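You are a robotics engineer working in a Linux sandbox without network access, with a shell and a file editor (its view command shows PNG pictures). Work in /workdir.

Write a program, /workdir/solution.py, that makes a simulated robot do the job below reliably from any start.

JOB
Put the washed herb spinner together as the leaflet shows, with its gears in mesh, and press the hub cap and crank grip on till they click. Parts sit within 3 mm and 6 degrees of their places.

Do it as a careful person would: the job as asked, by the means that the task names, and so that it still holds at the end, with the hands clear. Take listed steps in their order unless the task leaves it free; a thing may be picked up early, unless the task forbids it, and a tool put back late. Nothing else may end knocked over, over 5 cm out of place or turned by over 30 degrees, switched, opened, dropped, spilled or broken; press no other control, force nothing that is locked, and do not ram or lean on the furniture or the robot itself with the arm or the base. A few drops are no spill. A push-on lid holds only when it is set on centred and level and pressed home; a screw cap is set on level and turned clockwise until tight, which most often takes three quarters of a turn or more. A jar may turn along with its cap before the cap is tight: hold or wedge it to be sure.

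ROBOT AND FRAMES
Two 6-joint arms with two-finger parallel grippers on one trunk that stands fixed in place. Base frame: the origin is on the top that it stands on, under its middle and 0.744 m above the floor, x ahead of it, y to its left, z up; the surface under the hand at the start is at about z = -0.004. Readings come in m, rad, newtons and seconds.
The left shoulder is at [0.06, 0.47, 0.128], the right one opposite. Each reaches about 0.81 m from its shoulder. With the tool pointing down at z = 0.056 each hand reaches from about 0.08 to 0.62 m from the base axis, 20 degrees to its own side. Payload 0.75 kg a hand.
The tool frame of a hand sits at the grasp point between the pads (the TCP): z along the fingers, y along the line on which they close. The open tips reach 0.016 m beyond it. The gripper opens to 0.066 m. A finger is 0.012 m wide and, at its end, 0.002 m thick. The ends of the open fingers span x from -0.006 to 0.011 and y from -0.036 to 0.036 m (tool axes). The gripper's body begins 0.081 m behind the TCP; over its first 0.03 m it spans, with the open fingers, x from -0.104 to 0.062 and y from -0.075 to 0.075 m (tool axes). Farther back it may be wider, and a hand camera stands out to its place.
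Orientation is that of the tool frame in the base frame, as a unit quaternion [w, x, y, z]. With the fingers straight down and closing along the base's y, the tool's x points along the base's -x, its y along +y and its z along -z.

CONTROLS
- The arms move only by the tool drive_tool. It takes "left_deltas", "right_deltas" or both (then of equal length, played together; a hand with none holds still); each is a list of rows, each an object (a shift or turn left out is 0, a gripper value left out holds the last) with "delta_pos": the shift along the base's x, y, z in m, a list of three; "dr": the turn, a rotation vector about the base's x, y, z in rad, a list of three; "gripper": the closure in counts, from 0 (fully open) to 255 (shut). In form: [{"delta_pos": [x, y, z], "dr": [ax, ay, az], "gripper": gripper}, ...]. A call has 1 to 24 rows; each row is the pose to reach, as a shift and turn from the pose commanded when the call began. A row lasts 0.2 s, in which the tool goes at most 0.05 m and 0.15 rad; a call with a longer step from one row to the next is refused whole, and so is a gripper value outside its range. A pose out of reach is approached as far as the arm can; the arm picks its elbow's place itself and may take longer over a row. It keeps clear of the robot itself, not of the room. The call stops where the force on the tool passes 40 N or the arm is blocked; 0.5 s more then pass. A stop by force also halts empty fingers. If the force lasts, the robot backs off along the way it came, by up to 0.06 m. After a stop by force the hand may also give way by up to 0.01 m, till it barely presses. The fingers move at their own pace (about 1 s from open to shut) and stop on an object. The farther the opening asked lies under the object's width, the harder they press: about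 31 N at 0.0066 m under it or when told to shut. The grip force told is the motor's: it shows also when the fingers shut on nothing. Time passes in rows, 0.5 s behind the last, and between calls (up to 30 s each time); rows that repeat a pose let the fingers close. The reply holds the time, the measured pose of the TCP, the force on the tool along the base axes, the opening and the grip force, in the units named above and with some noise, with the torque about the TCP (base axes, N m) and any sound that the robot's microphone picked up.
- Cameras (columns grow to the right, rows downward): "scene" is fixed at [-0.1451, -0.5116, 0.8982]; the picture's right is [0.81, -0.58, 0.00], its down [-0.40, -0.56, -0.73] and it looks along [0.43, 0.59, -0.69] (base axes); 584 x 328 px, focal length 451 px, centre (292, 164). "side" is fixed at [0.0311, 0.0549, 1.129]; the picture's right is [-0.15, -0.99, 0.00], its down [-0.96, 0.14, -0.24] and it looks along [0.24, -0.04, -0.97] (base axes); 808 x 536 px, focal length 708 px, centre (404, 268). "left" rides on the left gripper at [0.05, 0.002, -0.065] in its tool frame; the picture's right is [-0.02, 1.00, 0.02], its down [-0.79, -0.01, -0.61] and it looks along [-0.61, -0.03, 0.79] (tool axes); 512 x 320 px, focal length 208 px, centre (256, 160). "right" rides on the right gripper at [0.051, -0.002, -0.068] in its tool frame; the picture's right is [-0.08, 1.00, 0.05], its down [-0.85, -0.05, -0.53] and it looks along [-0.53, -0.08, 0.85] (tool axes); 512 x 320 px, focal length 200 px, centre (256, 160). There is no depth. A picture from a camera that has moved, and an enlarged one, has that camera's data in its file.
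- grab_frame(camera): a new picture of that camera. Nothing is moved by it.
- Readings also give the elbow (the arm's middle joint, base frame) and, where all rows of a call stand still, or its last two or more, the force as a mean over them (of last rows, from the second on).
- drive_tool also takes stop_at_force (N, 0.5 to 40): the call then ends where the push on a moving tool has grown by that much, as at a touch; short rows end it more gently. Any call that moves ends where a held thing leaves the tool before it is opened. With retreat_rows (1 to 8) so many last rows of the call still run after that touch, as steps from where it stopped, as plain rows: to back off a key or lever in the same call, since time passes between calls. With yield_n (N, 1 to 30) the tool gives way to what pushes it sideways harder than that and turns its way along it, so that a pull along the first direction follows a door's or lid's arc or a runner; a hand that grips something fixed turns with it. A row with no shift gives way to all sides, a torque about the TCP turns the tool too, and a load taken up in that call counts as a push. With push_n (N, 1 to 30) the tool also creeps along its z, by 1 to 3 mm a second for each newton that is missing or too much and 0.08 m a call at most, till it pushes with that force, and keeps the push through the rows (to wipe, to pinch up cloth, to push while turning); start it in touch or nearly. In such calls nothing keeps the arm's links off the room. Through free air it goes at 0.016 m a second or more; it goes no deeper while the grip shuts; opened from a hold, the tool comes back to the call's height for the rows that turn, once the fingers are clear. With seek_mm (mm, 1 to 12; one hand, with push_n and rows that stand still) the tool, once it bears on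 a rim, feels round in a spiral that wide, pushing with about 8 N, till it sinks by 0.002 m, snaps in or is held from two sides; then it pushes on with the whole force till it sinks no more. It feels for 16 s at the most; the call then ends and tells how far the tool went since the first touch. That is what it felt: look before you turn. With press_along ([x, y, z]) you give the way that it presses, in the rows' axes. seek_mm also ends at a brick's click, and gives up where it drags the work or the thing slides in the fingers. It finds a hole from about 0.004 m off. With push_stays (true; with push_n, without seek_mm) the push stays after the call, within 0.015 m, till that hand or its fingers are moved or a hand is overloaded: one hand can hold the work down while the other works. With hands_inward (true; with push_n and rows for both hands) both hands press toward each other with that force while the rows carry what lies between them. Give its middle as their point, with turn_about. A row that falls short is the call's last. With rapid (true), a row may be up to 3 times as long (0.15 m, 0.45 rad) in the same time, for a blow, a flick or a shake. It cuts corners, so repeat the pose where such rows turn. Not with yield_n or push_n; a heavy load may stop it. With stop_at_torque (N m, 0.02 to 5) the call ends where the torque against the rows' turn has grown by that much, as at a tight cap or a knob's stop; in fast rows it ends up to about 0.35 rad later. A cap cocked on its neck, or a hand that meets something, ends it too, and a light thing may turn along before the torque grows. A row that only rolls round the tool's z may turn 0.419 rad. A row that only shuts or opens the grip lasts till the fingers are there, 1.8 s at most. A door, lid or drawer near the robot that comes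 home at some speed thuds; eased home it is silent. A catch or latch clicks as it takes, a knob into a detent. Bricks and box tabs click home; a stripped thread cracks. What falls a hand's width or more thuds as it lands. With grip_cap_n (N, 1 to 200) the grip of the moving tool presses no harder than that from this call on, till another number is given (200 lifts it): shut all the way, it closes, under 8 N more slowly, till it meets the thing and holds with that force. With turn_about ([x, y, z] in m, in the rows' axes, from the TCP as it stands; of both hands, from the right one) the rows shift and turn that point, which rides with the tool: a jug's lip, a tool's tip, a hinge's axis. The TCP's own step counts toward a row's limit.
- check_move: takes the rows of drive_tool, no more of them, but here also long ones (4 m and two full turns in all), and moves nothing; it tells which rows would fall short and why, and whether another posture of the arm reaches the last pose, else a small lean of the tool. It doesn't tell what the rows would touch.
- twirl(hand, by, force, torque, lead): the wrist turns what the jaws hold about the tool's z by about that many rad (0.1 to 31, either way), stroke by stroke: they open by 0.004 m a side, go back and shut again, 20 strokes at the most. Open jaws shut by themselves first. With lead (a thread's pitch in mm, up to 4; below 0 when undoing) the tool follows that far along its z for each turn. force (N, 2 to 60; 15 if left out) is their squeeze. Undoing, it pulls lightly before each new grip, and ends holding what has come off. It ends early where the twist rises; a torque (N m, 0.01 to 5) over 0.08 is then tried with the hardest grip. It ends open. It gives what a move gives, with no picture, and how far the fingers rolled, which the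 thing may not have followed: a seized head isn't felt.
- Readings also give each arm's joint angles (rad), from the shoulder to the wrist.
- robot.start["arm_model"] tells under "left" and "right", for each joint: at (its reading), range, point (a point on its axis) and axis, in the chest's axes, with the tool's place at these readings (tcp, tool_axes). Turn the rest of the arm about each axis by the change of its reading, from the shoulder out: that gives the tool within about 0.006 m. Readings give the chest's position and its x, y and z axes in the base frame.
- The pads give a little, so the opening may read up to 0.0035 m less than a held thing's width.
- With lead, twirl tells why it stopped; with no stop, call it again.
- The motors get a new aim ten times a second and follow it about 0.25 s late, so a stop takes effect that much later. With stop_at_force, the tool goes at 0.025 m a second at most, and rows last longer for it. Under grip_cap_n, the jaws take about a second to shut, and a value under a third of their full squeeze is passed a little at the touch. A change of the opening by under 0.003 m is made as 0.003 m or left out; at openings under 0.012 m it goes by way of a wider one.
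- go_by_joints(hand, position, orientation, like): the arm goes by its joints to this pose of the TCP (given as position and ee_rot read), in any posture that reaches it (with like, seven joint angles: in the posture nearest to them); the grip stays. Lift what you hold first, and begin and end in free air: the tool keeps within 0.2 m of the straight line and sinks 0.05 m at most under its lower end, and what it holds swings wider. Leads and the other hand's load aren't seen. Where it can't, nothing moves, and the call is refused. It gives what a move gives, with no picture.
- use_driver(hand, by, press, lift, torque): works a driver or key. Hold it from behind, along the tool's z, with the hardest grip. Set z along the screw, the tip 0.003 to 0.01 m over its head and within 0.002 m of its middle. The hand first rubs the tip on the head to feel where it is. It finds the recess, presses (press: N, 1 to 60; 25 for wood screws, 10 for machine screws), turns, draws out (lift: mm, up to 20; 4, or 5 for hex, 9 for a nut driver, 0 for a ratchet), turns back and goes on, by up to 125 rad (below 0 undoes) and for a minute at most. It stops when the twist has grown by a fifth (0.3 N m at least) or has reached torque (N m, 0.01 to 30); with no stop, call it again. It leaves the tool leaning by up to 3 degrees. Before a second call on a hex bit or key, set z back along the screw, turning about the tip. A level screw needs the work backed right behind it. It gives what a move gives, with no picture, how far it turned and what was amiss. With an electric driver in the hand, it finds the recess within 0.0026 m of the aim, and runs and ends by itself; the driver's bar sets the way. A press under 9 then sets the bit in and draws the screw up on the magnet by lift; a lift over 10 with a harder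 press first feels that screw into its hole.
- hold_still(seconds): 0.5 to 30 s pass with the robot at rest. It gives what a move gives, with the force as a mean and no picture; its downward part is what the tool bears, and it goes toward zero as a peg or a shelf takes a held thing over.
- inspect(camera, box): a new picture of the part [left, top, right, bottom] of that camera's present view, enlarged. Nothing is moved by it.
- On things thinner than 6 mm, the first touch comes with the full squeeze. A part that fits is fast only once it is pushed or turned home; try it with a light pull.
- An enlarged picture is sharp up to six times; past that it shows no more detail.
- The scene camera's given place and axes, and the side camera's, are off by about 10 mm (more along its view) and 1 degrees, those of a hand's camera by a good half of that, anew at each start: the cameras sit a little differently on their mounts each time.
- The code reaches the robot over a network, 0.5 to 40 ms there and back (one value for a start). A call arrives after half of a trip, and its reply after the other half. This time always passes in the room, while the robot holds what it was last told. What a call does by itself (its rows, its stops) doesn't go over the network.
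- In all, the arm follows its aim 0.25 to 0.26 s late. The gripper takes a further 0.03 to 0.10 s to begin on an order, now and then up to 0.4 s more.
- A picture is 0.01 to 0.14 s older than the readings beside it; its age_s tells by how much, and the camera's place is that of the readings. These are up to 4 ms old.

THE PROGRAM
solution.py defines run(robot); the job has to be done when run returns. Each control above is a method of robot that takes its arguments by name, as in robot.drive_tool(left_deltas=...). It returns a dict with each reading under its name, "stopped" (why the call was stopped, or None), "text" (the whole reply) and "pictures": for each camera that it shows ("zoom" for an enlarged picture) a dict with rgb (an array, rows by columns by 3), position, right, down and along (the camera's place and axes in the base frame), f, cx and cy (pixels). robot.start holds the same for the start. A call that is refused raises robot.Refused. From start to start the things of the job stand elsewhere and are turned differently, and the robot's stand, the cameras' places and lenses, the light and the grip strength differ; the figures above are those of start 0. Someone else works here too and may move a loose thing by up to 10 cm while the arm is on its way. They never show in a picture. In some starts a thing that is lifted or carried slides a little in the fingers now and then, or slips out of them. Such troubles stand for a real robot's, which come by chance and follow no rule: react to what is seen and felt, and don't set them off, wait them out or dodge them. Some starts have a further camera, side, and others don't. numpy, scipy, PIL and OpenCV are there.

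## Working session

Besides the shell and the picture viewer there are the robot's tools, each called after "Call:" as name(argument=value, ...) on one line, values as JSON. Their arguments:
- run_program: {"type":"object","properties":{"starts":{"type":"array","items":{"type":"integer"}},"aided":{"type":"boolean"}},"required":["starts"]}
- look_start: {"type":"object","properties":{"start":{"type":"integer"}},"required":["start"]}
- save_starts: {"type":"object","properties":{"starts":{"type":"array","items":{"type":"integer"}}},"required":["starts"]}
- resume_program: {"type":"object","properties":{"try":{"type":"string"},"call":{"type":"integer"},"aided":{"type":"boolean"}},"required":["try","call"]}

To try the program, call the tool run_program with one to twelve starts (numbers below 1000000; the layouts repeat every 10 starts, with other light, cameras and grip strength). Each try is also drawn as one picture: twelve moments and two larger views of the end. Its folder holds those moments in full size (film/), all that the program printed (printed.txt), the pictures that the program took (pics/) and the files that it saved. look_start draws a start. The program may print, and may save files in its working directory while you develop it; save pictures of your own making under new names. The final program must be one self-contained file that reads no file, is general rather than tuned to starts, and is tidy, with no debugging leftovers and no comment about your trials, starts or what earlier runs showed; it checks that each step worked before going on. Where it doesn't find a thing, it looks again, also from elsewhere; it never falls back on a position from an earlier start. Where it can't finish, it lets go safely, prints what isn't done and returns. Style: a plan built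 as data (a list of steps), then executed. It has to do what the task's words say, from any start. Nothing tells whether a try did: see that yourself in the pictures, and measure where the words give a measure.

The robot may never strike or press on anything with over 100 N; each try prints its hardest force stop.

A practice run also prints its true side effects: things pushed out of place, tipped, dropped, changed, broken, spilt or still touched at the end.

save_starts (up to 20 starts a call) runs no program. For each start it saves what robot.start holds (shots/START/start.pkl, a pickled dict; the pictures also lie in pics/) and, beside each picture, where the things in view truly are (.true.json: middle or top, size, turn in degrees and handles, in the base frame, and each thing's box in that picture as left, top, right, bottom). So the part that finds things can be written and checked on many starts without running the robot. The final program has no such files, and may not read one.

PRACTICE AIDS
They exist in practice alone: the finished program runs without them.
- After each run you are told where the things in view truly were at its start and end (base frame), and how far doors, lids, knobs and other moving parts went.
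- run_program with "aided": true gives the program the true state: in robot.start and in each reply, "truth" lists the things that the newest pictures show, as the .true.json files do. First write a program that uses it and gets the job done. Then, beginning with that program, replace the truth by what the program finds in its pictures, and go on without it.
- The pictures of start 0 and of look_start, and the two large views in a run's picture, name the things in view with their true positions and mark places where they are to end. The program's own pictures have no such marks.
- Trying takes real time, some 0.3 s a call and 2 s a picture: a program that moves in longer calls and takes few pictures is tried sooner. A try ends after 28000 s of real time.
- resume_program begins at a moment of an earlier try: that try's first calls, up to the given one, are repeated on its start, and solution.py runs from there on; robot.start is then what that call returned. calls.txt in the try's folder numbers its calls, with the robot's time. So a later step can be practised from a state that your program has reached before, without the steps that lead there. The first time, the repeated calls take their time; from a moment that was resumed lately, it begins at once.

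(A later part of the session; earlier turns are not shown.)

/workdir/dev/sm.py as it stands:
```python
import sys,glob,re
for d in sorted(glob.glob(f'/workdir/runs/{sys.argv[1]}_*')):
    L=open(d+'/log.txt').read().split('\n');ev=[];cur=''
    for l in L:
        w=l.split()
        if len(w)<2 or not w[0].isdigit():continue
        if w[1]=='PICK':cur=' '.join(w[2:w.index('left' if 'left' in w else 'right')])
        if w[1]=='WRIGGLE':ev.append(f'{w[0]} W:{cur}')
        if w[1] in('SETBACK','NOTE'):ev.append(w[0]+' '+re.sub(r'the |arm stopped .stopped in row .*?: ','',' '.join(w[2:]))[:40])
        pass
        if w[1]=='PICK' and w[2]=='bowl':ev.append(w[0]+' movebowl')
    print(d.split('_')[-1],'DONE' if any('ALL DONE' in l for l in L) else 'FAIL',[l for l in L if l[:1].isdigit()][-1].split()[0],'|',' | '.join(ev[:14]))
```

Call:
run_program(starts=[64,70,71,72,73,74,75,76], aided=true)

```text
start 64: the program ran to its end; ended at 709 s after 1030 calls; force stops 0; side effects: none; picture: runs/024_start64/film.png
truly, at the start (base frame, m): spinner bowl middle [0.408, 0.157, 0.033], turned -84.0 degrees; spinner basket middle [0.246, 0.369, 0.023], turned -121.0 degrees; drive plate middle [0.455, 0.406, 0.02], turned -80.0 degrees; spinner lid middle [0.468, -0.068, 0.007], turned -103.0 degrees; pinion gear middle [0.237, 0.5, 0.003], turned -98.0 degrees; idler gear middle [0.262, 0.233, 0.003], turned -93.0 degrees; idler gear middle [0.225, 0.157, 0.003], turned -84.0 degrees; idler gear middle [0.327, -0.175, 0.003], turned -127.0 degrees; crank wheel middle [0.282, -0.045, 0.015], turned -83.0 degrees; hub cap middle [0.256, 0.041, 0.001], turned 112.0 degrees; crank grip middle [0.358, -0.103, 0.007], turned 102.0 degrees; orange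 lolly stick middle [0.353, 0.611, 0.042], turned -91.0 degrees; green lolly stick middle [0.428, 0.61, 0.042], turned -91.0 degrees; purple lolly stick middle [0.278, 0.612, 0.042], turned -91.0 degrees; filter housing middle [0.404, -0.227, 0.051], turned 142.0 degrees; filter housing middle [0.281, -0.259, 0.051], turned 109.0 degrees
truly, at the end (base frame, m): spinner bowl middle [0.409, 0.155, 0.033], turned -84.0 degrees; spinner basket middle [0.409, 0.156, 0.032], turned -126.0 degrees; drive plate middle [0.409, 0.156, 0.082], turned -102.0 degrees; spinner lid middle [0.408, 0.155, 0.077], turned 119.0 degrees; pinion gear middle [0.409, 0.156, 0.084], turned 139.0 degrees; idler gear middle [0.434, 0.154, 0.084], turned -54.0 degrees; idler gear middle [0.395, 0.177, 0.084], turned -77.0 degrees; idler gear middle [0.396, 0.134, 0.084], turned 76.0 degrees; crank wheel middle [0.409, 0.156, 0.096], turned -144.0 degrees; hub cap middle [0.409, 0.156, 0.105], turned 130.0 degrees; crank grip middle [0.381, 0.136, 0.114], turned 102.0 degrees; resin cartridge middle [0.284, -0.381, 0.04], turned -107.0 degrees; purple lolly stick middle [0.278, 0.612, 0.042], turned -91.0 degrees; carbon cartridge middle [0.217, -0.375, 0.04], turned -78.0 degrees; filter housing middle [0.343, -0.33, 0.051], turned 102.0 degrees; orange lolly stick middle [0.353, 0.611, 0.042], turned -91.0 degrees

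start 70: the program ran to its end; ended at 383 s after 513 calls; force stops 0; side effects: none; picture: runs/024_start70/film.png
truly, at the start (base frame, m): spinner bowl middle [0.38, 0.183, 0.036], turned -63.0 degrees; spinner basket middle [0.268, 0.36, 0.026], turned -121.0 degrees; drive plate middle [0.453, 0.37, 0.023], turned -97.0 degrees; spinner lid middle [0.459, -0.045, 0.009], turned -102.0 degrees; pinion gear middle [0.518, 0.448, 0.005], turned -72.0 degrees; idler gear middle [0.269, -0.138, 0.005], turned -94.0 degrees; idler gear middle [0.26, 0.169, 0.005], turned -111.0 degrees; idler gear middle [0.256, 0.121, 0.005], turned -63.0 degrees; crank wheel middle [0.322, -0.016, 0.017], turned -99.0 degrees; hub cap middle [0.225, 0.013, 0.003], turned 87.0 degrees; crank grip middle [0.173, 0.218, 0.009], turned 78.0 degrees; sediment cartridge middle [0.452, -0.395, 0.042], turned -106.0 degrees; resin cartridge middle [0.34, -0.371, 0.042], turned -116.0 degrees; filter base middle [0.369, -0.571, 0.019], turned -107.0 degrees; filter housing middle [0.486, -0.293, 0.056], turned 103.0 degrees; seal ring middle [0.226, -0.458, 0.012], turned -92.0 degrees
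truly, at the end (base frame, m): spinner bowl middle [0.383, 0.182, 0.036], turned -64.0 degrees; spinner basket middle [0.383, 0.182, 0.035], turned -121.0 degrees; drive plate middle [0.383, 0.182, 0.086], turned -129.0 degrees; spinner lid middle [0.383, 0.182, 0.081], turned -89.0 degrees; pinion gear middle [0.383, 0.182, 0.088], turned -130.0 degrees; idler gear middle [0.269, -0.138, 0.005], turned -94.0 degrees; idler gear middle [0.26, 0.169, 0.005], turned -111.0 degrees; idler gear middle [0.256, 0.121, 0.005], turned -63.0 degrees; crank wheel middle [0.322, -0.016, 0.017], turned -99.0 degrees; hub cap middle [0.225, 0.013, 0.003], turned 87.0 degrees; crank grip middle [0.173, 0.218, 0.009], turned 78.0 degrees; resin cartridge middle [0.34, -0.371, 0.042], turned -116.0 degrees; purple lolly stick middle [0.29, 0.614, 0.044], turned -92.0 degrees; carbon cartridge middle [0.209, -0.366, 0.042], turned -140.0 degrees; seal ring middle [0.226, -0.458, 0.012], turned -92.0 degrees; orange lolly stick middle [0.365, 0.612, 0.044], turned -92.0 degrees
Not done: place idler 1, place idler 2, place idler 3, place crank wheel, place hub cap, press hub cap, place crank grip, press crank grip - the idler 1 is not where it should be

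start 71: the program ran to its end; ended at 642 s after 962 calls; force stops 0; side effects: none; picture: runs/024_start71/film.png
truly, at the start (base frame, m): spinner bowl middle [0.424, 0.183, 0.036], turned -88.0 degrees; spinner basket middle [0.486, 0.329, 0.026], turned -93.0 degrees; drive plate middle [0.259, 0.361, 0.023], turned -89.0 degrees; spinner lid middle [0.442, -0.026, 0.009], turned -67.0 degrees; pinion gear middle [0.239, 0.217, 0.005], turned -39.0 degrees; idler gear middle [0.301, 0.171, 0.005], turned -76.0 degrees; idler gear middle [0.378, -0.137, 0.005], turned -70.0 degrees; idler gear middle [0.328, -0.107, 0.005], turned -89.0 degrees; crank wheel middle [0.292, 0.002, 0.017], turned -125.0 degrees; hub cap middle [0.2, 0.08, 0.003], turned 124.0 degrees; crank grip middle [0.421, 0.446, 0.009], turned 71.0 degrees; filter base middle [0.387, -0.556, 0.02], turned -89.0 degrees; resin cartridge middle [0.375, -0.335, 0.042], turned -136.0 degrees; sediment cartridge middle [0.494, -0.339, 0.042], turned -140.0 degrees; carbon cartridge middle [0.286, -0.332, 0.042], turned -43.0 degrees; seal ring middle [0.234, -0.462, 0.011], turned -109.0 degrees
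truly, at the end (base frame, m): spinner bowl middle [0.425, 0.183, 0.036], turned -88.0 degrees; spinner basket middle [0.425, 0.183, 0.035], turned -101.0 degrees; drive plate middle [0.425, 0.183, 0.086], turned -104.0 degrees; spinner lid middle [0.425, 0.183, 0.081], turned -25.0 degrees; pinion gear middle [0.425, 0.183, 0.089], turned -44.0 degrees; idler gear middle [0.449, 0.172, 0.089], turned -83.0 degrees; idler gear middle [0.404, 0.168, 0.089], turned 134.0 degrees; idler gear middle [0.424, 0.209, 0.089], turned -33.0 degrees; crank wheel middle [0.426, 0.183, 0.101], turned -122.0 degrees; hub cap middle [0.425, 0.183, 0.111], turned 169.0 degrees; crank grip middle [0.407, 0.153, 0.12], turned -64.0 degrees; seal ring middle [0.234, -0.462, 0.011], turned -109.0 degrees; carbon cartridge middle [0.286, -0.332, 0.042], turned -43.0 degrees; orange lolly stick middle [0.308, 0.632, 0.044], turned -87.0 degrees; purple lolly stick middle [0.233, 0.628, 0.044], turned -87.0 degrees; seal ring middle [0.205, -0.547, 0.011], turned -109.0 degrees

start 72: the program ran to its end; ended at 718 s after 903 calls; force stops 0; side effects: none; picture: runs/024_start72/film.png
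truly, at the start (base frame, m): spinner bowl middle [0.449, 0.158, 0.039], turned -63.0 degrees; spinner basket middle [0.477, 0.378, 0.029], turned -102.0 degrees; drive plate middle [0.315, 0.378, 0.026], turned -80.0 degrees; spinner lid middle [0.483, -0.02, 0.012], turned -83.0 degrees; pinion gear middle [0.245, 0.233, 0.008], turned -87.0 degrees; idler gear middle [0.308, 0.491, 0.008], turned -116.0 degrees; idler gear middle [0.318, 0.15, 0.008], turned -108.0 degrees; idler gear middle [0.304, 0.071, 0.008], turned -82.0 degrees; crank wheel middle [0.289, -0.04, 0.02], turned -61.0 degrees; hub cap middle [0.424, -0.161, 0.006], turned 73.0 degrees; crank grip middle [0.294, -0.113, 0.013], turned 60.0 degrees; filter housing middle [0.366, -0.208, 0.06], turned 66.0 degrees; filter housing middle [0.293, -0.251, 0.06], turned 112.0 degrees; filter housing middle [0.515, -0.241, 0.06], turned 31.0 degrees; resin cartridge middle [0.352, -0.331, 0.045], turned -121.0 degrees; sediment cartridge middle [0.451, -0.361, 0.045], turned -60.0 degrees
truly, at the end (base frame, m): spinner bowl middle [0.457, 0.155, 0.039], turned -64.0 degrees; spinner basket middle [0.457, 0.155, 0.038], turned -106.0 degrees; drive plate middle [0.457, 0.154, 0.089], turned -93.0 degrees; spinner lid middle [0.457, 0.155, 0.084], turned -125.0 degrees; pinion gear middle [0.457, 0.154, 0.092], turned 28.0 degrees; idler gear middle [0.446, 0.178, 0.092], turned -155.0 degrees; idler gear middle [0.483, 0.152, 0.092], turned 38.0 degrees; crank wheel middle [0.457, 0.154, 0.104], turned 69.0 degrees; hub cap middle [0.457, 0.154, 0.113], turned -2.0 degrees; crank grip middle [0.47, 0.186, 0.122], turned 105.0 degrees; carbon cartridge middle [0.294, -0.372, 0.045], turned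 -99.0 degrees; purple lolly stick middle [0.254, 0.627, 0.047], turned -82.0 degrees; seal ring middle [0.196, -0.455, 0.015], turned -71.0 degrees; seal ring middle [0.227, -0.542, 0.015], turned -71.0 degrees; orange lolly stick middle [0.328, 0.637, 0.047], turned -82.0 degrees; resin cartridge middle [0.352, -0.331, 0.045], turned -121.0 degrees

start 73: the program ran to its end; ended at 641 s after 941 calls; force stops 0; side effects: none; picture: runs/024_start73/film.png
truly, at the start (base frame, m): spinner bowl middle [0.367, 0.237, 0.038], turned -86.0 degrees; spinner basket middle [0.438, 0.434, 0.029], turned -74.0 degrees; drive plate middle [0.286, 0.413, 0.026], turned -70.0 degrees; spinner lid middle [0.455, 0.041, 0.012], turned -91.0 degrees; pinion gear middle [0.365, -0.064, 0.008], turned -120.0 degrees; idler gear middle [0.206, 0.243, 0.008], turned -44.0 degrees; idler gear middle [0.261, 0.194, 0.008], turned -91.0 degrees; idler gear middle [0.348, 0.533, 0.008], turned -116.0 degrees; crank wheel middle [0.318, 0.027, 0.02], turned -77.0 degrees; hub cap middle [0.218, -0.023, 0.006], turned 99.0 degrees; crank grip middle [0.214, 0.147, 0.013], turned 138.0 degrees; seal ring middle [0.301, -0.459, 0.015], turned -90.0 degrees; carbon cartridge middle [0.345, -0.331, 0.045], turned -83.0 degrees; filter base middle [0.483, -0.537, 0.022], turned -107.0 degrees; seal rest middle [0.3, -0.558, 0.006], turned -90.0 degrees; resin cartridge middle [0.418, -0.291, 0.045], turned -66.0 degrees
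truly, at the end (base frame, m): spinner bowl middle [0.368, 0.236, 0.038], turned -86.0 degrees; spinner basket middle [0.369, 0.236, 0.038], turned -101.0 degrees; drive plate middle [0.369, 0.236, 0.088], turned -84.0 degrees; spinner lid middle [0.369, 0.236, 0.083], turned -139.0 degrees; pinion gear middle [0.369, 0.236, 0.09], turned 94.0 degrees; idler gear middle [0.35, 0.219, 0.09], turned -10.0 degrees; idler gear middle [0.363, 0.261, 0.09], turned -129.0 degrees; idler gear middle [0.393, 0.228, 0.09], turned -156.0 degrees; crank wheel middle [0.368, 0.236, 0.103], turned -118.0 degrees; hub cap middle [0.369, 0.236, 0.112], turned 158.0 degrees; crank grip middle [0.352, 0.206, 0.121], turned 154.0 degrees; seal ring middle [0.301, -0.459, 0.015], turned -90.0 degrees; purple lolly stick middle [0.27, 0.632, 0.047], turned -70.0 degrees; seal ring middle [0.3, -0.558, 0.015], turned -90.0 degrees; carbon cartridge middle [0.345, -0.331, 0.045], turned -83.0 degrees; seal rest middle [0.3, -0.558, 0.006], turned -90.0 degrees

start 74: the program ran to its end; ended at 359 s after 530 calls; force stops 0; side effects: none; picture: runs/024_start74/film.png
truly, at the start (base frame, m): spinner bowl middle [0.408, 0.157, 0.033], turned -84.0 degrees; spinner basket middle [0.246, 0.369, 0.023], turned -121.0 degrees; drive plate middle [0.455, 0.406, 0.02], turned -80.0 degrees; spinner lid middle [0.468, -0.068, 0.007], turned -103.0 degrees; pinion gear middle [0.237, 0.5, 0.003], turned -98.0 degrees; idler gear middle [0.262, 0.233, 0.003], turned -93.0 degrees; idler gear middle [0.225, 0.157, 0.003], turned -84.0 degrees; idler gear middle [0.327, -0.175, 0.003], turned -127.0 degrees; crank wheel middle [0.282, -0.045, 0.015], turned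 -83.0 degrees; hub cap middle [0.256, 0.041, 0.001], turned 112.0 degrees; crank grip middle [0.358, -0.103, 0.007], turned 102.0 degrees; sediment cartridge middle [0.485, -0.409, 0.04], turned -105.0 degrees; filter housing middle [0.343, -0.33, 0.051], turned 102.0 degrees; filter base middle [0.405, -0.563, 0.016], turned -113.0 degrees; resin cartridge middle [0.284, -0.381, 0.04], turned -107.0 degrees; seal ring middle [0.237, -0.504, 0.009], turned -108.0 degrees
truly, at the end (base frame, m): spinner bowl middle [0.41, 0.153, 0.033], turned -85.0 degrees; spinner basket middle [0.409, 0.153, 0.032], turned -135.0 degrees; drive plate middle [0.41, 0.153, 0.081], turned -111.0 degrees; spinner lid middle [0.41, 0.153, 0.077], turned -83.0 degrees; pinion gear middle [0.237, 0.5, 0.003], turned -98.0 degrees; idler gear middle [0.262, 0.233, 0.003], turned -93.0 degrees; idler gear middle [0.225, 0.157, 0.003], turned -84.0 degrees; idler gear middle [0.327, -0.175, 0.003], turned -127.0 degrees; crank wheel middle [0.282, -0.045, 0.015], turned -83.0 degrees; hub cap middle [0.256, 0.041, 0.001], turned 112.0 degrees; crank grip middle [0.358, -0.103, 0.007], turned 102.0 degrees; resin cartridge middle [0.284, -0.381, 0.04], turned -107.0 degrees; purple lolly stick middle [0.278, 0.612, 0.042], turned -91.0 degrees; carbon cartridge middle [0.217, -0.375, 0.04], turned -78.0 degrees; filter housing middle [0.343, -0.33, 0.051], turned 102.0 degrees; orange lolly stick middle [0.353, 0.611, 0.042], turned -91.0 degrees
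Not done: place lid, place pinion, place idler 1, place idler 2, place idler 3, place crank wheel, place hub cap, press hub cap, place crank grip, press crank grip - the drive plate is nowhere to be seen

start 75: the program ran to its end; ended at 603 s after 916 calls; force stops 0; side effects: none; picture: runs/024_start75/film.png
truly, at the start (base frame, m): spinner bowl middle [0.388, 0.118, 0.033], turned -100.0 degrees; spinner basket middle [0.499, 0.35, 0.023], turned -96.0 degrees; drive plate middle [0.358, 0.325, 0.019], turned -75.0 degrees; spinner lid middle [0.465, -0.058, 0.005], turned -77.0 degrees; pinion gear middle [0.335, 0.438, 0.001], turned -125.0 degrees; idler gear middle [0.318, -0.201, 0.001], turned -99.0 degrees; idler gear middle [0.24, 0.145, 0.001], turned -96.0 degrees; idler gear middle [0.226, 0.078, 0.001], turned -133.0 degrees; crank wheel middle [0.322, -0.046, 0.014], turned -126.0 degrees; hub cap middle [0.283, -0.172, -0.001], turned 71.0 degrees; crank grip middle [0.238, 0.236, 0.006], turned 54.0 degrees; sediment cartridge middle [0.421, -0.381, 0.038], turned -59.0 degrees; resin cartridge middle [0.316, -0.378, 0.038], turned -113.0 degrees; filter base middle [0.4, -0.58, 0.016], turned -119.0 degrees; filter housing middle [0.485, -0.303, 0.054], turned 122.0 degrees; filter housing middle [0.375, -0.253, 0.054], turned 45.0 degrees
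truly, at the end (base frame, m): spinner bowl middle [0.388, 0.118, 0.033], turned -100.0 degrees; spinner basket middle [0.389, 0.118, 0.032], turned -130.0 degrees; drive plate middle [0.389, 0.117, 0.084], turned -90.0 degrees; spinner lid middle [0.389, 0.117, 0.079], turned -58.0 degrees; pinion gear middle [0.389, 0.117, 0.087], turned -149.0 degrees; idler gear middle [0.362, 0.116, 0.087], turned 86.0 degrees; idler gear middle [0.403, 0.094, 0.087], turned 61.0 degrees; idler gear middle [0.401, 0.14, 0.087], turned -107.0 degrees; crank wheel middle [0.388, 0.117, 0.1], turned -153.0 degrees; hub cap middle [0.389, 0.117, 0.109], turned 119.0 degrees; crank grip middle [0.356, 0.101, 0.118], turned 70.0 degrees; resin cartridge middle [0.316, -0.378, 0.038], turned -113.0 degrees; carbon cartridge middle [0.202, -0.378, 0.038], turned -79.0 degrees; filter housing middle [0.239, -0.311, 0.054], turned 86.0 degrees; purple lolly stick middle [0.368, 0.594, 0.04], turned -97.0 degrees; seal ring middle [0.214, -0.479, 0.007], turned -107.0 degrees

start 76: the program ran to its end; ended at 656 s after 927 calls; force stops 0; side effects: none; picture: runs/024_start76/film.png
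truly, at the start (base frame, m): spinner bowl middle [0.395, 0.217, 0.033], turned -121.0 degrees; spinner basket middle [0.486, 0.408, 0.024], turned -106.0 degrees; drive plate middle [0.283, 0.409, 0.02], turned -60.0 degrees; spinner lid middle [0.467, -0.039, 0.007], turned -98.0 degrees; pinion gear middle [0.32, -0.101, 0.003], turned -63.0 degrees; idler gear middle [0.384, -0.114, 0.003], turned -85.0 degrees; idler gear middle [0.269, 0.179, 0.003], turned -81.0 degrees; idler gear middle [0.206, 0.142, 0.003], turned -75.0 degrees; crank wheel middle [0.282, 0.014, 0.015], turned -74.0 degrees; hub cap middle [0.272, 0.27, 0.001], turned 118.0 degrees; crank grip middle [0.385, 0.543, 0.007], turned 80.0 degrees; filter base middle [0.403, -0.508, 0.018], turned -73.0 degrees; resin cartridge middle [0.343, -0.325, 0.04], turned -124.0 degrees; sediment cartridge middle [0.504, -0.342, 0.04], turned -136.0 degrees; filter housing middle [0.474, -0.271, 0.057], turned 91.0 degrees; seal ring middle [0.233, -0.424, 0.01], turned -90.0 degrees
truly, at the end (base frame, m): spinner bowl middle [0.396, 0.217, 0.033], turned -121.0 degrees; spinner basket middle [0.396, 0.217, 0.032], turned -139.0 degrees; drive plate middle [0.396, 0.217, 0.082], turned -74.0 degrees; spinner lid middle [0.396, 0.217, 0.078], turned -85.0 degrees; pinion gear middle [0.396, 0.217, 0.085], turned -10.0 degrees; idler gear middle [0.417, 0.232, 0.085], turned 119.0 degrees; idler gear middle [0.398, 0.191, 0.085], turned -122.0 degrees; idler gear middle [0.372, 0.227, 0.085], turned -48.0 degrees; crank wheel middle [0.395, 0.216, 0.097], turned -131.0 degrees; hub cap middle [0.396, 0.217, 0.107], turned 177.0 degrees; crank grip middle [0.373, 0.19, 0.115], turned -55.0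 degrees; seal ring middle [0.233, -0.424, 0.01], turned -90.0 degrees; purple lolly stick middle [0.28, 0.632, 0.042], turned -71.0 degrees; seal ring middle [0.233, -0.521, 0.01], turned -90.0 degrees; resin cartridge middle [0.343, -0.325, 0.04], turned -124.0 degrees; carbon cartridge middle [0.245, -0.316, 0.04], turned -88.0 degrees
```

```bash
cd /workdir && python dev/sm.py 024; python dev/et.py 024
```

```text
start64 DONE 1030 | 260 lid is not where it should be | 477 W:pinion | 597 W:idler 1
start70 FAIL 513 | 120 basket is not where it should be | 412 idler 1 is not where it should be | 441 idler 1 is not where it should be | 468 idler 1 is not where it should be | 497 idler 1 is not where it should be
start71 DONE 962 | 724 crank wheel is not where it should be
start72 DONE 903 | 179 left held thing left tool; commanded pos | 315 W:lid | 387 W:pinion | 497 W:idler 1 | 666 W:crank wheel
start73 DONE 941 | 215 left held thing left tool; commanded pos | 860 W:crank grip
start74 FAIL 530 | 348 W:lid | 363 drive plate is not where it should be | 415 drive plate is nowhere to be seen | 464 drive plate is nowhere to be seen | 515 drive plate is nowhere to be seen
start75 DONE 916 | 
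start76 DONE 927 | 522 W:idler 1 | 802 W:hub cap
64 {} pushed {}
70 {'lid': (307, [-0.6, -0.9, 3.2])} pushed {}
71 {} pushed {}
72 {'crank wheel': (665, [0.7, 2.2, 1.9])} pushed {}
73 {} pushed {}
74 {'lid': (351, [2.8, -2.3, -0.4])} pushed {}
75 {'lid': (264, [-2.8, 0.5, -4.0])} pushed {}
76 {} pushed {}
basket [ 0.  -0.3  0.1] [0.4 0.5 0.5] | plate [-0.  -0.   0.6] [0.4 0.4 0.5] | lid [-0.   0.1  0.1] [1.  0.7 1.1] | pinion [ 0.3  0.  -0.3] [0.4 0.5 0.4] | idler [ 0.1  0.  -0.2] [0.4 0.5 0.4] | wheel [ 0.1 -0.  -0.3] [0.6 0.9 1. ] | cap [ 0.2 -0.1  0.6] [0.4 0.4 0.4] | grip [-0.  -0.   0.5] [0.5 0.4 0.4] | 
```

```bash
cd /workdir && ls && wc -l src/* && ls runs 2>/dev/null | tail -12
```

```text
build.py
dev
pics
runs
shots
solution.py
src
start0
tmp
   94 src/10_head.py
   69 src/20_shape.py
  139 src/25_parts.py
  223 src/30_view.py
  296 src/40_arm.py
  207 src/50_scene.py
  115 src/60_plan.py
  488 src/70_job.py
 1631 total
023_start67
023_start68
023_start69
023_start70
024_start64
024_start70
024_start71
024_start72
024_start73
024_start74
024_start75
024_start76
```

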